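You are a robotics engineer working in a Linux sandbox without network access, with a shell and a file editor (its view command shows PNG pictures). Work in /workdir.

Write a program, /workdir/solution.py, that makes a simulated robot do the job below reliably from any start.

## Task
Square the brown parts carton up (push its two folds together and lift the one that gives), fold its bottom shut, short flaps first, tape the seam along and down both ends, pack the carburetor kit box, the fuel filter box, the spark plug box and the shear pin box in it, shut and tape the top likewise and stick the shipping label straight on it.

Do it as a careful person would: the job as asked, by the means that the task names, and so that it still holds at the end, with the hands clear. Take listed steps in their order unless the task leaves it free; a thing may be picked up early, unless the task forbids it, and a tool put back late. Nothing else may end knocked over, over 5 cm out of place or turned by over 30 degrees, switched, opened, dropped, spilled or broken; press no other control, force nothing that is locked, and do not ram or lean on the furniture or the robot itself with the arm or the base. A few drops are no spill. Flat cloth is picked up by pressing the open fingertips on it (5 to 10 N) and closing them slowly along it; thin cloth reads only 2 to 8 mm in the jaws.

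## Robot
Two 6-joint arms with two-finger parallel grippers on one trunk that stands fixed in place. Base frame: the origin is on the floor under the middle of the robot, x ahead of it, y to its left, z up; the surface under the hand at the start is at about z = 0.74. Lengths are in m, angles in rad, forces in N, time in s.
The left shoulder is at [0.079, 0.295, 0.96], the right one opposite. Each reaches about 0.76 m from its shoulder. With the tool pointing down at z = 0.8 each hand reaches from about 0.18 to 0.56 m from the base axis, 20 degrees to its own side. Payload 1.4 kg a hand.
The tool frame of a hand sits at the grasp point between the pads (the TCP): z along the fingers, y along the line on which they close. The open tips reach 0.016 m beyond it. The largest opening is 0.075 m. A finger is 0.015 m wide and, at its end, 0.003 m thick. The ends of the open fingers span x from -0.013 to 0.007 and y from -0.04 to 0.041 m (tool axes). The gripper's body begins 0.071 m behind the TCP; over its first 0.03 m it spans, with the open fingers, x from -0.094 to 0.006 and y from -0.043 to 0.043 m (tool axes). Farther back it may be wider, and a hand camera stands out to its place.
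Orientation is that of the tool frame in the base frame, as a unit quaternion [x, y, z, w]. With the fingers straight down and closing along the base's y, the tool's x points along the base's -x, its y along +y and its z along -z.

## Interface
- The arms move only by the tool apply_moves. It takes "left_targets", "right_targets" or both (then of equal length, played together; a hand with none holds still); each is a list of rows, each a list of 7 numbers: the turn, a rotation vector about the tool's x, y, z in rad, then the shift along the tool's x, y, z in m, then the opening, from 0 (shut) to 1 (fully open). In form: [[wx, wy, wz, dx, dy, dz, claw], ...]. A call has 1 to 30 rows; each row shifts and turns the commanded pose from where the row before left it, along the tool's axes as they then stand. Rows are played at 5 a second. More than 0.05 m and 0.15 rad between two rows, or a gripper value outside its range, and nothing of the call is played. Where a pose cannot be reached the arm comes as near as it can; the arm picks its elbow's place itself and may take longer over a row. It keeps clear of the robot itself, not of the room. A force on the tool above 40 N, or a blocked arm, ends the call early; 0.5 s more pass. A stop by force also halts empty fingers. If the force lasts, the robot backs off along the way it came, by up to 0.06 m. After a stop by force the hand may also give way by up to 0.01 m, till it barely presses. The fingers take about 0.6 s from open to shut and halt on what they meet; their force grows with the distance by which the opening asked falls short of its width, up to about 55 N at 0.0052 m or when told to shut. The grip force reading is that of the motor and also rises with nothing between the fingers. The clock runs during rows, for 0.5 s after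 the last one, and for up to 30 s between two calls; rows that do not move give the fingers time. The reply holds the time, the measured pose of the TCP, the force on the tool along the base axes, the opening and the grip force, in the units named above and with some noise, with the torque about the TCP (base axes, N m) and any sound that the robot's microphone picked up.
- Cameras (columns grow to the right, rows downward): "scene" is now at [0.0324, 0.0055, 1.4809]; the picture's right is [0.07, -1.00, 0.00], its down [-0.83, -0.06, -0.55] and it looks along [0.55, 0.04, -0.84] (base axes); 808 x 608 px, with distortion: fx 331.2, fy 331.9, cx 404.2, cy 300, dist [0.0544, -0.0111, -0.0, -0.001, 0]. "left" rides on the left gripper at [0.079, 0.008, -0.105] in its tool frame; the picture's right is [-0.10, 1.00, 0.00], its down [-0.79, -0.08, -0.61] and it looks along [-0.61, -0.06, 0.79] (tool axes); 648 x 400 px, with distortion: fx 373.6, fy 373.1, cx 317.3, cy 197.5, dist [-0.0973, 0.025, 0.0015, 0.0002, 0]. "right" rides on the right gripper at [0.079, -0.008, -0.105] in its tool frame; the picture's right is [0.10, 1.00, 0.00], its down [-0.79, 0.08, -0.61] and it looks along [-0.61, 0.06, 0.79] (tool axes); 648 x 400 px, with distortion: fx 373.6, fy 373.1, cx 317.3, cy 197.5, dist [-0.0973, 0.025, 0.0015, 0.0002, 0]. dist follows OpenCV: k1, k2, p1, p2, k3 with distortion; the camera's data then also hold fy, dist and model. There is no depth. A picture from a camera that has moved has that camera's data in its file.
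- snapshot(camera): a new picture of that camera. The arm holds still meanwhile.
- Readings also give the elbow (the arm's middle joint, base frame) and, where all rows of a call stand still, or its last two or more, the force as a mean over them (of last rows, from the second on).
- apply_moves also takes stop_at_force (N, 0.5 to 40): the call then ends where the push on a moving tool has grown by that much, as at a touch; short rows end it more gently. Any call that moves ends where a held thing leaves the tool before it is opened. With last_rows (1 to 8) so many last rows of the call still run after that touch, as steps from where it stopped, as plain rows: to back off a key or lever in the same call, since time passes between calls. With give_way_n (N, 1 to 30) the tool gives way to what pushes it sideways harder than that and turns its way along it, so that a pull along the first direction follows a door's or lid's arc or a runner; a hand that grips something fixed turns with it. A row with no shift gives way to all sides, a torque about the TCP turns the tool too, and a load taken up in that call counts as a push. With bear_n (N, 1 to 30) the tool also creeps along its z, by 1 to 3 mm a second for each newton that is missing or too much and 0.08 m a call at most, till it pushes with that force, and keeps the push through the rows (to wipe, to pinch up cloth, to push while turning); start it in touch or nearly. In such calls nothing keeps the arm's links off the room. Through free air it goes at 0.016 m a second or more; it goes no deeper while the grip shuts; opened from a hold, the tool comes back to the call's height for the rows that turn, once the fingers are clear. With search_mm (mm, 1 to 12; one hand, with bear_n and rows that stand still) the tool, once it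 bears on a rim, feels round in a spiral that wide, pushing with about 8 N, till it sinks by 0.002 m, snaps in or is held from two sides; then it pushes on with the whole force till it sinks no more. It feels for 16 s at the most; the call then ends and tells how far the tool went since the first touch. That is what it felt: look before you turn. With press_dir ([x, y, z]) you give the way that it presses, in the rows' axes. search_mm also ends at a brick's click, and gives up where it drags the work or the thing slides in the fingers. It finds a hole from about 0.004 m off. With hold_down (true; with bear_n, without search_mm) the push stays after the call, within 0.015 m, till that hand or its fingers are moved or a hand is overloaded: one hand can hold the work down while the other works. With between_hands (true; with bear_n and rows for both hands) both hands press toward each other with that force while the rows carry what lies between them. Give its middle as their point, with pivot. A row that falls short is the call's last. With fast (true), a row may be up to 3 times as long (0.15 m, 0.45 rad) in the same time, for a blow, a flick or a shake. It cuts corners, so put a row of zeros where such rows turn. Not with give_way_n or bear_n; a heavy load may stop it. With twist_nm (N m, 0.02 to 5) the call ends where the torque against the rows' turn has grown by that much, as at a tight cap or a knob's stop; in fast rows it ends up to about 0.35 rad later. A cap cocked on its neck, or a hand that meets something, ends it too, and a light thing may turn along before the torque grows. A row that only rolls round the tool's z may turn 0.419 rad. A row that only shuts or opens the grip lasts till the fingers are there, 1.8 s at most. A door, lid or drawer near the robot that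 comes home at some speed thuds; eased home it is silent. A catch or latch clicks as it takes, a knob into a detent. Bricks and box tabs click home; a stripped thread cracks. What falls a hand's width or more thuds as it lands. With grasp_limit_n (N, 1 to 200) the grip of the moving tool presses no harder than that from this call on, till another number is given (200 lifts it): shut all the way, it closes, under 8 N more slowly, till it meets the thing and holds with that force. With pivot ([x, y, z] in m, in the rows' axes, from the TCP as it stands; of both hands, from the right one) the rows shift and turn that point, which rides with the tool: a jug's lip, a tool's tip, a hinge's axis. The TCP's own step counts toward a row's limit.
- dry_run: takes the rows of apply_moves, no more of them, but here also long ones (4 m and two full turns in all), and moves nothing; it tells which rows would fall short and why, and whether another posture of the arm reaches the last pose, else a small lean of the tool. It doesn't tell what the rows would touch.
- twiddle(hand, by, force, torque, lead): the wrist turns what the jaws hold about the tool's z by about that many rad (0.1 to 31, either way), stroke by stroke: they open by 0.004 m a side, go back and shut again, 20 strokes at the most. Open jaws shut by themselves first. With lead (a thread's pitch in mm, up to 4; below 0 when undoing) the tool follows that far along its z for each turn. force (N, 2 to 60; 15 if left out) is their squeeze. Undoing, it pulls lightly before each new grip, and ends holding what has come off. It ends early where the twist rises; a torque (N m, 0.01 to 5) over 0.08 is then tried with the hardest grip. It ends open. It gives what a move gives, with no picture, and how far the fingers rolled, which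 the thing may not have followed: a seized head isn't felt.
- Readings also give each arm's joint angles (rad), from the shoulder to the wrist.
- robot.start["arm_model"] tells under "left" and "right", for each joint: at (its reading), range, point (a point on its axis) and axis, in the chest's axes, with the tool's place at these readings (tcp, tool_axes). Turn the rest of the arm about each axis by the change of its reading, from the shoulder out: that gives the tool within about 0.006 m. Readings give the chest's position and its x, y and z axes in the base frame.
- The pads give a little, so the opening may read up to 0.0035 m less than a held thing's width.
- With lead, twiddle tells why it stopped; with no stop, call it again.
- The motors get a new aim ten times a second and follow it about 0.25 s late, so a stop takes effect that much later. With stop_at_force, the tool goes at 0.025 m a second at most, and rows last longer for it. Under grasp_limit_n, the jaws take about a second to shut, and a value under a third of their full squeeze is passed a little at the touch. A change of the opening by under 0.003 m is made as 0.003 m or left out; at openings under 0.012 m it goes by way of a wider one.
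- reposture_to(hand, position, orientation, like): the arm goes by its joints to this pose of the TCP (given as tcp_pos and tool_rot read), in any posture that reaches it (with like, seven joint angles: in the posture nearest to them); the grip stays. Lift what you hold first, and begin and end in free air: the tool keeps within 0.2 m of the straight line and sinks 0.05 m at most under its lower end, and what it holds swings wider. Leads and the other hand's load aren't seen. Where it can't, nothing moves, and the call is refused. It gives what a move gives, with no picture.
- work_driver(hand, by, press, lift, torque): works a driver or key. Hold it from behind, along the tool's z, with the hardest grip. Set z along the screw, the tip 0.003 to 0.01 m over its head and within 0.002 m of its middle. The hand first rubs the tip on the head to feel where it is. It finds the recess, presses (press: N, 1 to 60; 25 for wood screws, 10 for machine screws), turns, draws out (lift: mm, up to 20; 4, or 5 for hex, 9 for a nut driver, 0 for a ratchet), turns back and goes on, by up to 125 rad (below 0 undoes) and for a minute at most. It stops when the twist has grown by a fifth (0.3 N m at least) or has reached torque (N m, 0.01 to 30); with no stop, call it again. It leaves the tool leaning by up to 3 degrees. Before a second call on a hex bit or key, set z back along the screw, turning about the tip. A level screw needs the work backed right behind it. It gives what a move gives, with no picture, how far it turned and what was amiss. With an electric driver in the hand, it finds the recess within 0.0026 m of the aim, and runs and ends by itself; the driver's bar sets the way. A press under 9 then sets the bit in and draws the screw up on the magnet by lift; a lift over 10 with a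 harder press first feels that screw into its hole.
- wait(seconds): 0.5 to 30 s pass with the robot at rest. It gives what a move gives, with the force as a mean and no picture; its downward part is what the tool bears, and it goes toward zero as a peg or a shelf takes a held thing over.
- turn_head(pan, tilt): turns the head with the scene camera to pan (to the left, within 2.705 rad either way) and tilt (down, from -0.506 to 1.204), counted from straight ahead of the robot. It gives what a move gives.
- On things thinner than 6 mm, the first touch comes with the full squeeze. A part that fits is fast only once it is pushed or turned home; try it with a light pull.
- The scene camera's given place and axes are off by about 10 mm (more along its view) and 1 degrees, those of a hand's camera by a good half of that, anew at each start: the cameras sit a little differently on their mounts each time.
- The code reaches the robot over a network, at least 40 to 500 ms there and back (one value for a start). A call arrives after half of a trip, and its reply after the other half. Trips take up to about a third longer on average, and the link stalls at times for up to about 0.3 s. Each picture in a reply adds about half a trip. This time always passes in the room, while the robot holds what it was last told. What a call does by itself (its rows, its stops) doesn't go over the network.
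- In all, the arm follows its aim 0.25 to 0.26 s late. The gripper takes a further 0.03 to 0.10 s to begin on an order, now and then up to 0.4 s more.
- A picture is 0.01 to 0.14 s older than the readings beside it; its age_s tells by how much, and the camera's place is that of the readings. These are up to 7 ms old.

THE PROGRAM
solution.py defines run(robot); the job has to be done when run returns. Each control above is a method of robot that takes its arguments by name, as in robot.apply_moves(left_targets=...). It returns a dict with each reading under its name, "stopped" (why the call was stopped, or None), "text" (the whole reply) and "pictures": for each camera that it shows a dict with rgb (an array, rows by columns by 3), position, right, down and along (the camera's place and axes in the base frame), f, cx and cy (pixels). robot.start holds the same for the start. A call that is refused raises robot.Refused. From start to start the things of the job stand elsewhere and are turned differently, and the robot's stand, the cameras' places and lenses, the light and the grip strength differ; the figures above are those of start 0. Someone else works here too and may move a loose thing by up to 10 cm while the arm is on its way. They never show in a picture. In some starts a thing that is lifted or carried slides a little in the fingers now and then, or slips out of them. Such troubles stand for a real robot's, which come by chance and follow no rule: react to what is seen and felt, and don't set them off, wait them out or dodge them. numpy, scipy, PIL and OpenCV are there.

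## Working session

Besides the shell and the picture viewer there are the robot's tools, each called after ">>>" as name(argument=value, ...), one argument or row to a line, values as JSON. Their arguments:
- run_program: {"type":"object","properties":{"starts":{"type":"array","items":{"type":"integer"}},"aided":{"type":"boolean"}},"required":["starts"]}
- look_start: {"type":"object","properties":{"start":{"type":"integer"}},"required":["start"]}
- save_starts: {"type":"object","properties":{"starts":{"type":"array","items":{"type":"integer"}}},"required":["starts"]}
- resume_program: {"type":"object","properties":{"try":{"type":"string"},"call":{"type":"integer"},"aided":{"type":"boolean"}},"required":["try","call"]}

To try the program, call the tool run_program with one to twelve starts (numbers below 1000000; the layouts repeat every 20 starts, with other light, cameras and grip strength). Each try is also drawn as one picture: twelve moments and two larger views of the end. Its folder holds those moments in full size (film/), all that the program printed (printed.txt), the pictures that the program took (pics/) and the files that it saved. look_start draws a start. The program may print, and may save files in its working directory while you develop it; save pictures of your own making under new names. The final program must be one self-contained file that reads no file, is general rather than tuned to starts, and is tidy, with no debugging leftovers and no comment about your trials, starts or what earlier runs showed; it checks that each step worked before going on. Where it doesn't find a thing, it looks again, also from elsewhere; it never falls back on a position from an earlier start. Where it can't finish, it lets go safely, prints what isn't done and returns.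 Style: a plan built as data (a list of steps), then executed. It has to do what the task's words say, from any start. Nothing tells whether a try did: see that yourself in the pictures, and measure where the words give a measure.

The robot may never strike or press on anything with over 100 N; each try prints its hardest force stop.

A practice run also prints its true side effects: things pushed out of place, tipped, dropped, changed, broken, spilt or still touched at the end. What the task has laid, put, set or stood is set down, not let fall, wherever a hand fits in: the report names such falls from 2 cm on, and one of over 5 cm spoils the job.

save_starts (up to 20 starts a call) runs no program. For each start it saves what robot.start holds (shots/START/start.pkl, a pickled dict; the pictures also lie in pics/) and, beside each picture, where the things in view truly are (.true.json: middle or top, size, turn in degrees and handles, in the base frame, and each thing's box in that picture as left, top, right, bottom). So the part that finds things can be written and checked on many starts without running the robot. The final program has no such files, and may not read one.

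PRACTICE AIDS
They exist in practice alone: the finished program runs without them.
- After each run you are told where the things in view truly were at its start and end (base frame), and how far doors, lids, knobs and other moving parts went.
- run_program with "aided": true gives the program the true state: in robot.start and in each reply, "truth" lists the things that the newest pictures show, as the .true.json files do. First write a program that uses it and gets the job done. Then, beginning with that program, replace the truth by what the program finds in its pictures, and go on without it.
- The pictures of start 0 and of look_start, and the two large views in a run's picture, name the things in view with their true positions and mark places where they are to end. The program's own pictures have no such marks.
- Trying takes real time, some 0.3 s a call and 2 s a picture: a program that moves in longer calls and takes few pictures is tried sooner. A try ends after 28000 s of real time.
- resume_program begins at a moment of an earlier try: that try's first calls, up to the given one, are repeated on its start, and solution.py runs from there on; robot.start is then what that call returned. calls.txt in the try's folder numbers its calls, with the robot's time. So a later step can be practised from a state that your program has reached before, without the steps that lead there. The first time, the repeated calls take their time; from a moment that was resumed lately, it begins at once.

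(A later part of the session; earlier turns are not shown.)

>>> run_program(
  starts=[0,3,7,10,12,14],
  aided=true,
)

```text
start 0: the program ran to its end; ended at 407 s after 227 calls; force stops 0; side effects: none; picture: runs/075_start0/film.png
truly, at the start (base frame, m): brown parts carton middle [0.413, 0.027, 0.742], turned -75.0 degrees; carburetor kit box middle [0.301, 0.264, 0.757], turned 61.0 degrees; brown parts carton inside top [0.368, 0.015, 0.818], turned -75.0 degrees; fuel filter box middle [0.413, 0.206, 0.761], turned 171.0 degrees; spark plug box middle [0.573, 0.145, 0.753], turned 87.0 degrees; shear pin box middle [0.355, 0.4, 0.755], turned 145.0 degrees; shipping label middle [0.621, -0.263, 0.815], turned -75.0 degrees; brown parts carton back bottom flap middle [0.364, -0.142, 0.751], turned to 0.0 degrees (shut 90.0, open 0.0); brown parts carton front bottom flap middle [0.325, 0.003, 0.742], turned to 0.0 degrees (shut 90.0, open 0.0); brown parts carton left bottom flap middle [0.321, 0.033, 0.748], turned to 0.0 degrees (shut 90.0, open 0.0); brown parts carton back wall middle [0.452, -0.118, 0.751], turned to 178.0 degrees (shut 90.0, open 0.0); brown parts carton left wall middle [0.406, 0.056, 0.748], turned to 2.0 degrees (shut 90.0, open 0.0); brown parts carton back top flap middle [0.541, -0.094, 0.751], turned to 0.0 degrees (shut 90.0, open 0.0); brown parts carton left top flap middle [0.49, 0.079, 0.748], turned to 0.0 degrees (shut 90.0, open 0.0); brown parts carton front top flap middle [0.502, 0.05, 0.742], turned to 0.0 degrees (shut 90.0, open 0.0); red tape gun middle [0.379, -0.373, 0.769], turned -5.0 degrees
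truly, at the end (base frame, m): brown parts carton middle [0.404, 0.028, 0.742], turned -72.0 degrees; spark plug box middle [0.547, 0.456, 0.753], turned 152.0 degrees; shipping label middle [0.621, -0.263, 0.815], turned -75.0 degrees; red tape gun middle [0.379, -0.373, 0.769], turned -5.0 degrees
truly, parts that move: brown parts carton back bottom flap turns from 90 (shut) to 0 (open) degrees: 0 at the start, 0 to 0 on the way, 0 at the end; brown parts carton front bottom flap turns from 90 (shut) to 0 (open) degrees: 0 at the start, 0 to 0 on the way, 0 at the end; brown parts carton left bottom flap turns from 90 (shut) to 0 (open) degrees: 0 at the start, 0 to 0 on the way, 0 at the end; brown parts carton back wall turns from 90 (shut) to 0 (open) degrees: 178 at the start, 178 to 178 on the way, 178 at the end; brown parts carton left wall turns from 90 (shut) to 0 (open) degrees: 2 at the start, 2 to 2 on the way, 2 at the end; brown parts carton back top flap turns from 90 (shut) to 0 (open) degrees: 0 at the start, 0 to 0 on the way, 0 at the end; brown parts carton left top flap turns from 90 (shut) to 0 (open) degrees: 0 at the start, 0 to 0 on the way, 0 at the end; brown parts carton front top flap turns from 90 (shut) to 0 (open) degrees: 0 at the start, 0 to 0 on the way, 0 at the end

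start 3: the program ran to its end; ended at 141 s after 85 calls; force stops 0; side effects: none; picture: runs/075_start3/film.png
truly, at the start (base frame, m): brown parts carton middle [0.38, 0.039, 0.742], turned -104.0 degrees; carburetor kit box middle [0.379, 0.309, 0.757], turned 57.0 degrees; brown parts carton inside top [0.335, 0.051, 0.818], turned -104.0 degrees; fuel filter box middle [0.516, 0.23, 0.761], turned -168.0 degrees; spark plug box middle [0.216, 0.236, 0.753], turned -124.0 degrees; shear pin box middle [0.267, 0.447, 0.755], turned 1.0 degrees; shipping label middle [0.514, -0.214, 0.815], turned -105.0 degrees; brown parts carton back bottom flap middle [0.255, -0.084, 0.751], turned to 0.0 degrees (shut 90.0, open 0.0); brown parts carton front bottom flap middle [0.292, 0.062, 0.742], turned to 0.0 degrees (shut 90.0, open 0.0); brown parts carton left bottom flap middle [0.303, 0.09, 0.748], turned to 0.0 degrees (shut 90.0, open 0.0); brown parts carton back wall middle [0.343, -0.106, 0.751], turned to 178.0 degrees (shut 90.0, open 0.0); brown parts carton left wall middle [0.388, 0.068, 0.748], turned to 2.0 degrees (shut 90.0, open 0.0); brown parts carton back top flap middle [0.432, -0.129, 0.751], turned to 0.0 degrees (shut 90.0, open 0.0); brown parts carton front top flap middle [0.469, 0.016, 0.742], turned to 0.0 degrees (shut 90.0, open 0.0); brown parts carton left top flap middle [0.472, 0.047, 0.748], turned to 0.0 degrees (shut 90.0, open 0.0); label feeder middle [0.539, -0.221, 0.777], turned -105.0 degrees
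truly, at the end (base frame, m): shipping label middle [0.514, -0.214, 0.815], turned -105.0 degrees; red tape gun middle [0.352, -0.396, 0.769], turned -5.0 degrees
truly, parts that move: brown parts carton back bottom flap turns from 90 (shut) to 0 (open) degrees: 0 at the start, 0 to 0 on the way, 0 at the end; brown parts carton front bottom flap turns from 90 (shut) to 0 (open) degrees: 0 at the start, 0 to 0 on the way, 0 at the end; brown parts carton left bottom flap turns from 90 (shut) to 0 (open) degrees: 0 at the start, 0 to 0 on the way, 0 at the end; brown parts carton back wall turns from 90 (shut) to 0 (open) degrees: 178 at the start, 178 to 178 on the way, 178 at the end; brown parts carton left wall turns from 90 (shut) to 0 (open) degrees: 2 at the start, 2 to 2 on the way, 2 at the end; brown parts carton back top flap turns from 90 (shut) to 0 (open) degrees: 0 at the start, 0 to 0 on the way, 0 at the end; brown parts carton front top flap turns from 90 (shut) to 0 (open) degrees: 0 at the start, 0 to 0 on the way, 0 at the end; brown parts carton left top flap turns from 90 (shut) to 0 (open) degrees: 0 at the start, 0 to 0 on the way, 0 at the end

start 7: the program ran to its end; ended at 360 s after 187 calls; force stops 0; side effects: none; picture: runs/075_start7/film.png
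truly, at the start (base frame, m): brown parts carton middle [0.458, -0.125, 0.742], turned -104.0 degrees; carburetor kit box middle [0.542, 0.147, 0.757], turned -168.0 degrees; brown parts carton inside top [0.413, -0.114, 0.818], turned -104.0 degrees; fuel filter box middle [0.665, -0.044, 0.761], turned -176.0 degrees; spark plug box middle [0.385, 0.133, 0.753], turned -159.0 degrees; shear pin box middle [0.52, 0.288, 0.755], turned 14.0 degrees; shipping label middle [0.706, -0.412, 0.815], turned -69.0 degrees; brown parts carton back bottom flap middle [0.334, -0.248, 0.751], turned to 0.0 degrees (shut 90.0, open 0.0); brown parts carton front bottom flap middle [0.37, -0.103, 0.742], turned to 0.0 degrees (shut 90.0, open 0.0); brown parts carton left bottom flap middle [0.381, -0.075, 0.748], turned to 0.0 degrees (shut 90.0, open 0.0); brown parts carton back wall middle [0.422, -0.27, 0.751], turned to 178.0 degrees (shut 90.0, open 0.0); brown parts carton left wall middle [0.466, -0.096, 0.748], turned to 2.0 degrees (shut 90.0, open 0.0); brown parts carton back top flap middle [0.511, -0.293, 0.751], turned to 0.0 degrees (shut 90.0, open 0.0); brown parts carton front top flap middle [0.547, -0.147, 0.742], turned to 0.0 degrees (shut 90.0, open 0.0); brown parts carton left top flap middle [0.551, -0.117, 0.748], turned to 0.0 degrees (shut 90.0, open 0.0)
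truly, at the end (base frame, m): brown parts carton middle [0.458, -0.035, 0.742], turned -94.0 degrees; carburetor kit box middle [0.37, 0.295, 0.757], turned -179.0 degrees; fuel filter box middle [0.665, -0.044, 0.761], turned -176.0 degrees; spark plug box middle [0.394, 0.416, 0.753], turned -178.0 degrees; shipping label middle [0.706, -0.412, 0.815], turned -69.0 degrees; red tape gun middle [0.541, -0.572, 0.769], turned 1.0 degrees; brown parts carton right wall middle [0.446, -0.215, 0.744], turned to 2.0 degrees (shut 90.0, open 0.0)
truly, parts that move: brown parts carton back bottom flap turns from 90 (shut) to 0 (open) degrees: 0 at the start, -49.5 to 0 on the way, -34.3 at the end; brown parts carton front bottom flap turns from 90 (shut) to 0 (open) degrees: 0 at the start, 0 to 0 on the way, 0 at the end; brown parts carton left bottom flap turns from 90 (shut) to 0 (open) degrees: 0 at the start, 0 to 0 on the way, 0 at the end; brown parts carton back wall turns from 90 (shut) to 0 (open) degrees: 178 at the start, 178 to 178 on the way, 178 at the end; brown parts carton left wall turns from 90 (shut) to 0 (open) degrees: 2 at the start, 2 to 2 on the way, 2 at the end; brown parts carton back top flap turns from 90 (shut) to 0 (open) degrees: 0 at the start, -0.4 to 0 on the way, -0.4 at the end; brown parts carton front top flap turns from 90 (shut) to 0 (open) degrees: 0 at the start, 0 to 0.9 on the way, 0.9 at the end; brown parts carton left top flap turns from 90 (shut) to 0 (open) degrees: 0 at the start, -0.5 to 0 on the way, -0.5 at the end

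start 10: the program ran to its end; ended at 432 s after 237 calls; force stops 0; side effects: none; picture: runs/075_start10/film.png
truly, at the start (base frame, m): brown parts carton middle [0.272, -0.085, 0.742], turned -78.0 degrees; carburetor kit box middle [0.481, 0.024, 0.757], turned 22.0 degrees; brown parts carton inside top [0.226, -0.094, 0.818], turned -78.0 degrees; fuel filter box middle [0.421, 0.347, 0.761], turned 62.0 degrees; spark plug box middle [0.3, 0.142, 0.753], turned -81.0 degrees; shear pin box middle [0.273, 0.265, 0.755], turned -81.0 degrees; shipping label middle [0.565, -0.389, 0.815], turned -80.0 degrees; brown parts carton back top flap middle [0.392, -0.213, 0.751], turned to 0.0 degrees (shut 90.0, open 0.0); brown parts carton back wall middle [0.303, -0.231, 0.751], turned to 178.0 degrees (shut 90.0, open 0.0); brown parts carton front top flap middle [0.361, -0.066, 0.742], turned to 0.0 degrees (shut 90.0, open 0.0); brown parts carton left top flap middle [0.351, -0.037, 0.748], turned to 0.0 degrees (shut 90.0, open 0.0); brown parts carton back bottom flap middle [0.213, -0.25, 0.751], turned to 0.0 degrees (shut 90.0, open 0.0); brown parts carton left wall middle [0.266, -0.055, 0.748], turned to 2.0 degrees (shut 90.0, open 0.0); brown parts carton front bottom flap middle [0.183, -0.104, 0.742], turned to 0.0 degrees (shut 90.0, open 0.0); brown parts carton left bottom flap middle [0.18, -0.073, 0.748], turned to 0.0 degrees (shut 90.0, open 0.0); red tape gun middle [0.328, -0.419, 0.769], turned -6.0 degrees
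truly, at the end (base frame, m): carburetor kit box middle [0.492, 0.471, 0.757], turned -30.0 degrees; spark plug box middle [0.548, 0.293, 0.753], turned -30.0 degrees; shipping label middle [0.565, -0.389, 0.815], turned -80.0 degrees; red tape gun middle [0.328, -0.419, 0.769], turned -6.0 degrees; label feeder middle [0.591, -0.384, 0.777], turned -80.0 degrees
truly, parts that move: brown parts carton back top flap turns from 90 (shut) to 0 (open) degrees: 0 at the start, 0 to 0.5 on the way, 0.4 at the end; brown parts carton back wall turns from 90 (shut) to 0 (open) degrees: 178 at the start, 178 to 178 on the way, 178 at the end; brown parts carton front top flap turns from 90 (shut) to 0 (open) degrees: 0 at the start, 0 to 0 on the way, 0 at the end; brown parts carton left top flap turns from 90 (shut) to 0 (open) degrees: 0 at the start, 0 to 0.4 on the way, 0.4 at the end; brown parts carton back bottom flap turns from 90 (shut) to 0 (open) degrees: 0 at the start, -0.5 to 0.4 on the way, -0.5 at the end; brown parts carton left wall turns from 90 (shut) to 0 (open) degrees: 2 at the start, 2 to 2 on the way, 2 at the end; brown parts carton front bottom flap turns from 90 (shut) to 0 (open) degrees: 0 at the start, 0 to 0 on the way, 0 at the end; brown parts carton left bottom flap turns from 90 (shut) to 0 (open) degrees: 0 at the start, 0 to 0 on the way, 0 at the end

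start 12: the program ran to its end; ended at 344 s after 184 calls; force stops 0; side effects: none; picture: runs/075_start12/film.png
truly, at the start (base frame, m): brown parts carton middle [0.422, 0.019, 0.742], turned -82.0 degrees; carburetor kit box middle [0.422, 0.247, 0.757], turned -101.0 degrees; brown parts carton inside top [0.375, 0.012, 0.818], turned -82.0 degrees; fuel filter box middle [0.404, 0.355, 0.761], turned 0.0 degrees; spark plug box middle [0.221, 0.347, 0.753], turned -162.0 degrees; shear pin box middle [0.278, 0.185, 0.755], turned 44.0 degrees; shipping label middle [0.392, -0.353, 0.815], turned -91.0 degrees; brown parts carton back bottom flap middle [0.352, -0.142, 0.751], turned to 0.0 degrees (shut 90.0, open 0.0); brown parts carton front bottom flap middle [0.331, 0.006, 0.742], turned to 0.0 degrees (shut 90.0, open 0.0); brown parts carton back wall middle [0.443, -0.13, 0.751], turned to 178.0 degrees (shut 90.0, open 0.0); brown parts carton left bottom flap middle [0.331, 0.036, 0.748], turned to 0.0 degrees (shut 90.0, open 0.0); brown parts carton left wall middle [0.418, 0.049, 0.748], turned to 2.0 degrees (shut 90.0, open 0.0); brown parts carton back top flap middle [0.533, -0.117, 0.751], turned to 0.0 degrees (shut 90.0, open 0.0); brown parts carton front top flap middle [0.512, 0.031, 0.742], turned to 0.0 degrees (shut 90.0, open 0.0); brown parts carton left top flap middle [0.504, 0.061, 0.748], turned to 0.0 degrees (shut 90.0, open 0.0); label feeder middle [0.418, -0.353, 0.777], turned -91.0 degrees
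truly, at the end (base frame, m): brown parts carton middle [0.42, 0.02, 0.742], turned -82.0 degrees; fuel filter box middle [0.404, 0.355, 0.761], turned 0.0 degrees; spark plug box middle [0.221, 0.347, 0.753], turned -162.0 degrees; shear pin box middle [0.545, 0.296, 0.755], turned -30.0 degrees; shipping label middle [0.392, -0.353, 0.815], turned -91.0 degrees; red tape gun middle [0.346, -0.522, 0.769], turned 6.0 degrees; label feeder middle [0.418, -0.353, 0.777], turned -91.0 degrees
truly, parts that move: brown parts carton back bottom flap turns from 90 (shut) to 0 (open) degrees: 0 at the start, 0 to 0 on the way, 0 at the end; brown parts carton front bottom flap turns from 90 (shut) to 0 (open) degrees: 0 at the start, 0 to 0 on the way, 0 at the end; brown parts carton back wall turns from 90 (shut) to 0 (open) degrees: 178 at the start, 178 to 178 on the way, 178 at the end; brown parts carton left bottom flap turns from 90 (shut) to 0 (open) degrees: 0 at the start, 0 to 0 on the way, 0 at the end; brown parts carton left wall turns from 90 (shut) to 0 (open) degrees: 2 at the start, 2 to 2 on the way, 2 at the end; brown parts carton back top flap turns from 90 (shut) to 0 (open) degrees: 0 at the start, 0 to 0 on the way, 0 at the end; brown parts carton front top flap turns from 90 (shut) to 0 (open) degrees: 0 at the start, 0 to 0 on the way, 0 at the end; brown parts carton left top flap turns from 90 (shut) to 0 (open) degrees: 0 at the start, 0 to 0 on the way, 0 at the end

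start 14: the program ran to its end; ended at 898 s after 443 calls; force stops 2, the hardest at 43 N; side effects: none; picture: runs/075_start14/film.png
truly, at the start (base frame, m): brown parts carton middle [0.248, 0.019, 0.742], turned -87.0 degrees; carburetor kit box middle [0.417, 0.276, 0.757], turned -2.0 degrees; brown parts carton inside top [0.201, 0.016, 0.818], turned -87.0 degrees; fuel filter box middle [0.386, 0.189, 0.761], turned 143.0 degrees; spark plug box middle [0.242, 0.265, 0.753], turned -20.0 degrees; shear pin box middle [0.244, 0.393, 0.755], turned -167.0 degrees; shipping label middle [0.518, -0.277, 0.815], turned -79.0 degrees; brown parts carton back wall middle [0.257, -0.131, 0.751], turned to 178.0 degrees (shut 90.0, open 0.0); brown parts carton back top flap middle [0.348, -0.125, 0.751], turned to 0.0 degrees (shut 90.0, open 0.0); brown parts carton left wall middle [0.246, 0.049, 0.748], turned to 2.0 degrees (shut 90.0, open 0.0); brown parts carton front top flap middle [0.339, 0.024, 0.742], turned to 0.0 degrees (shut 90.0, open 0.0); brown parts carton left top flap middle [0.333, 0.054, 0.748], turned to 0.0 degrees (shut 90.0, open 0.0); brown parts carton back bottom flap middle [0.166, -0.136, 0.751], turned to 0.0 degrees (shut 90.0, open 0.0); brown parts carton left bottom flap middle [0.159, 0.044, 0.748], turned to 0.0 degrees (shut 90.0, open 0.0); carton leaflet middle [0.656, 0.142, 0.873], turned -93.0 degrees; label feeder middle [0.543, -0.272, 0.777], turned -79.0 degrees
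truly, at the end (base frame, m): brown parts carton middle [0.456, 0.029, 0.869], turned 149.0 degrees; carburetor kit box middle [0.438, 0.292, 0.757], turned -11.0 degrees; fuel filter box middle [0.485, 0.481, 0.761], turned 152.0 degrees; shipping label middle [0.518, -0.277, 0.815], turned -79.0 degrees; red tape gun middle [0.387, -0.372, 0.769], turned -90.0 degrees; brown parts carton back wall middle [0.373, -0.1, 0.869], turned to 92.6 degrees (shut 90.0, open 0.0); label feeder middle [0.543, -0.272, 0.777], turned -79.0 degrees
truly, parts that move: brown parts carton back wall turns from 90 (shut) to 0 (open) degrees: 178 at the start, 45 to 178 on the way, 92.6 at the end; brown parts carton back top flap turns from 90 (shut) to 0 (open) degrees: 0 at the start, -1.8 to 0.8 on the way, -0.2 at the end; brown parts carton left wall turns from 90 (shut) to 0 (open) degrees: 2 at the start, 2 to 135 on the way, 87.4 at the end; brown parts carton front top flap turns from 90 (shut) to 0 (open) degrees: 0 at the start, 0 to 4.4 on the way, 3 at the end; brown parts carton left top flap turns from 90 (shut) to 0 (open) degrees: 0 at the start, 0 to 0.4 on the way, 0.2 at the end; brown parts carton back bottom flap turns from 90 (shut) to 0 (open) degrees: 0 at the start, -75.7 to 90.3 on the way, 90.3 at the end; brown parts carton left bottom flap turns from 90 (shut) to 0 (open) degrees: 0 at the start, 0 to 145.8 on the way, 90 at the end; brown parts carton front bottom flap turns from 90 (shut) to 0 (open) degrees: 0 at the start, 0 to 90.3 on the way, 90.3 at the end
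```

```bash
cd /workdir; dev/st 075
```

```text
075_start0 #119 1 '(stopped in row 6 (left hand): the held thing left the tool; the commanded pose is now the measured one)') @grip_box:1913<move_box:1969
    #173 3 'the flap is not between the fingers') @pinch_flap:1332
    #197 3 'the flap is not between the fingers') @pinch_flap:1332
    #221 3 'the flap is not between the fingers') @pinch_flap:1332
    END FAIL 3 t 406 real 377
075_start3 #65 1 '(left hand out of reach, approached as far as the arm can)') @travel:637<travel:1104<grip_box:1901<move_box:1969
    #72 1 '(left hand out of reach, approached as far as the arm can)') @travel:637<travel:1104<grip_box:1901<move_box:1969
    #79 1 '(left hand out of reach, approached as far as the arm can)') @travel:637<travel:1104<grip_box:1901<move_box:1969
    END FAIL 1 t 141 real 140
075_start7 #156 2 '(stopped in row 2 (left hand): the arm was blocked (hand on something outside); the commanded pose is now the measured one)') @raise_flap:1305
    #168 2 '(stopped in row 4 (left hand): the arm was blocked (hand on something outside); the commanded pose is now the measured one)') @drag_flat:1245<place_flat:1269<raise_flap:1278
    #180 2 '(stopped in row 4 (left hand): the arm was blocked; the commanded pose is now the measured one)') @drag_flat:1245<place_flat:1269<raise_flap:1278
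    END FAIL 2 t 360 real 339
075_start10 #97 1 '(stopped in row 6 (left hand): the held thing left the tool; the commanded pose is now the measured one)') @grip_box:1913<move_box:1969
    #183 3 'the flap is not between the fingers') @pinch_flap:1332
    #207 3 'the flap is not between the fingers') @pinch_flap:1332
    #231 3 'the flap is not between the fingers') @pinch_flap:1332
    END FAIL 3 t 431 real 403
075_start12 #128 3 'the flap is not between the fingers') @pinch_flap:1332
    #153 3 'the flap is not between the fingers') @pinch_flap:1332
    #178 3 'the flap is not between the fingers') @pinch_flap:1332
    END FAIL 3 t 344 real 317
075_start14 #117 2 '(stopped in row 2 (right hand): the force on the tool passed its limit at 42 N (the readings are from after the stop); the commanded pose is now th @drag_flat:1245<place_flat:1269<raise_flap:1278
    #132 2 '(stopped in row 2 (right hand): the force on the tool passed its limit at 43 N (the readings are from after the stop); the commanded pose is now th @drag_flat:1245<place_flat:1269<raise_flap:1278
    #348 10 '(right hand out of reach, approached as far as the arm can)') @roll:1663<near_end:1735<tape:1753
    #389 10 'the tape does not take on the far end') @far_end:1698<tape:1749
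    #430 10 'the tape does not take on the far end') @far_end:1698<tape:1749
    END FAIL 10 t 897 real 1093
```

```bash
cd /workdir; wc -l src/*.py; ls runs | tail -10
```

```text
   147 src/10_geometry.py
   190 src/20_arm.py
   193 src/30_camera.py
   164 src/40_body.py
   377 src/50_things.py
   125 src/60_job.py
   211 src/62_square.py
   125 src/64_flaps.py
   238 src/66_tape.py
    69 src/68_turn.py
   193 src/70_pack.py
   141 src/72_label.py
    97 src/90_plan.py
  2270 total
071_start8
072_start8
073_start8
074_start8
075_start0
075_start10
075_start12
075_start14
075_start3
075_start7
```

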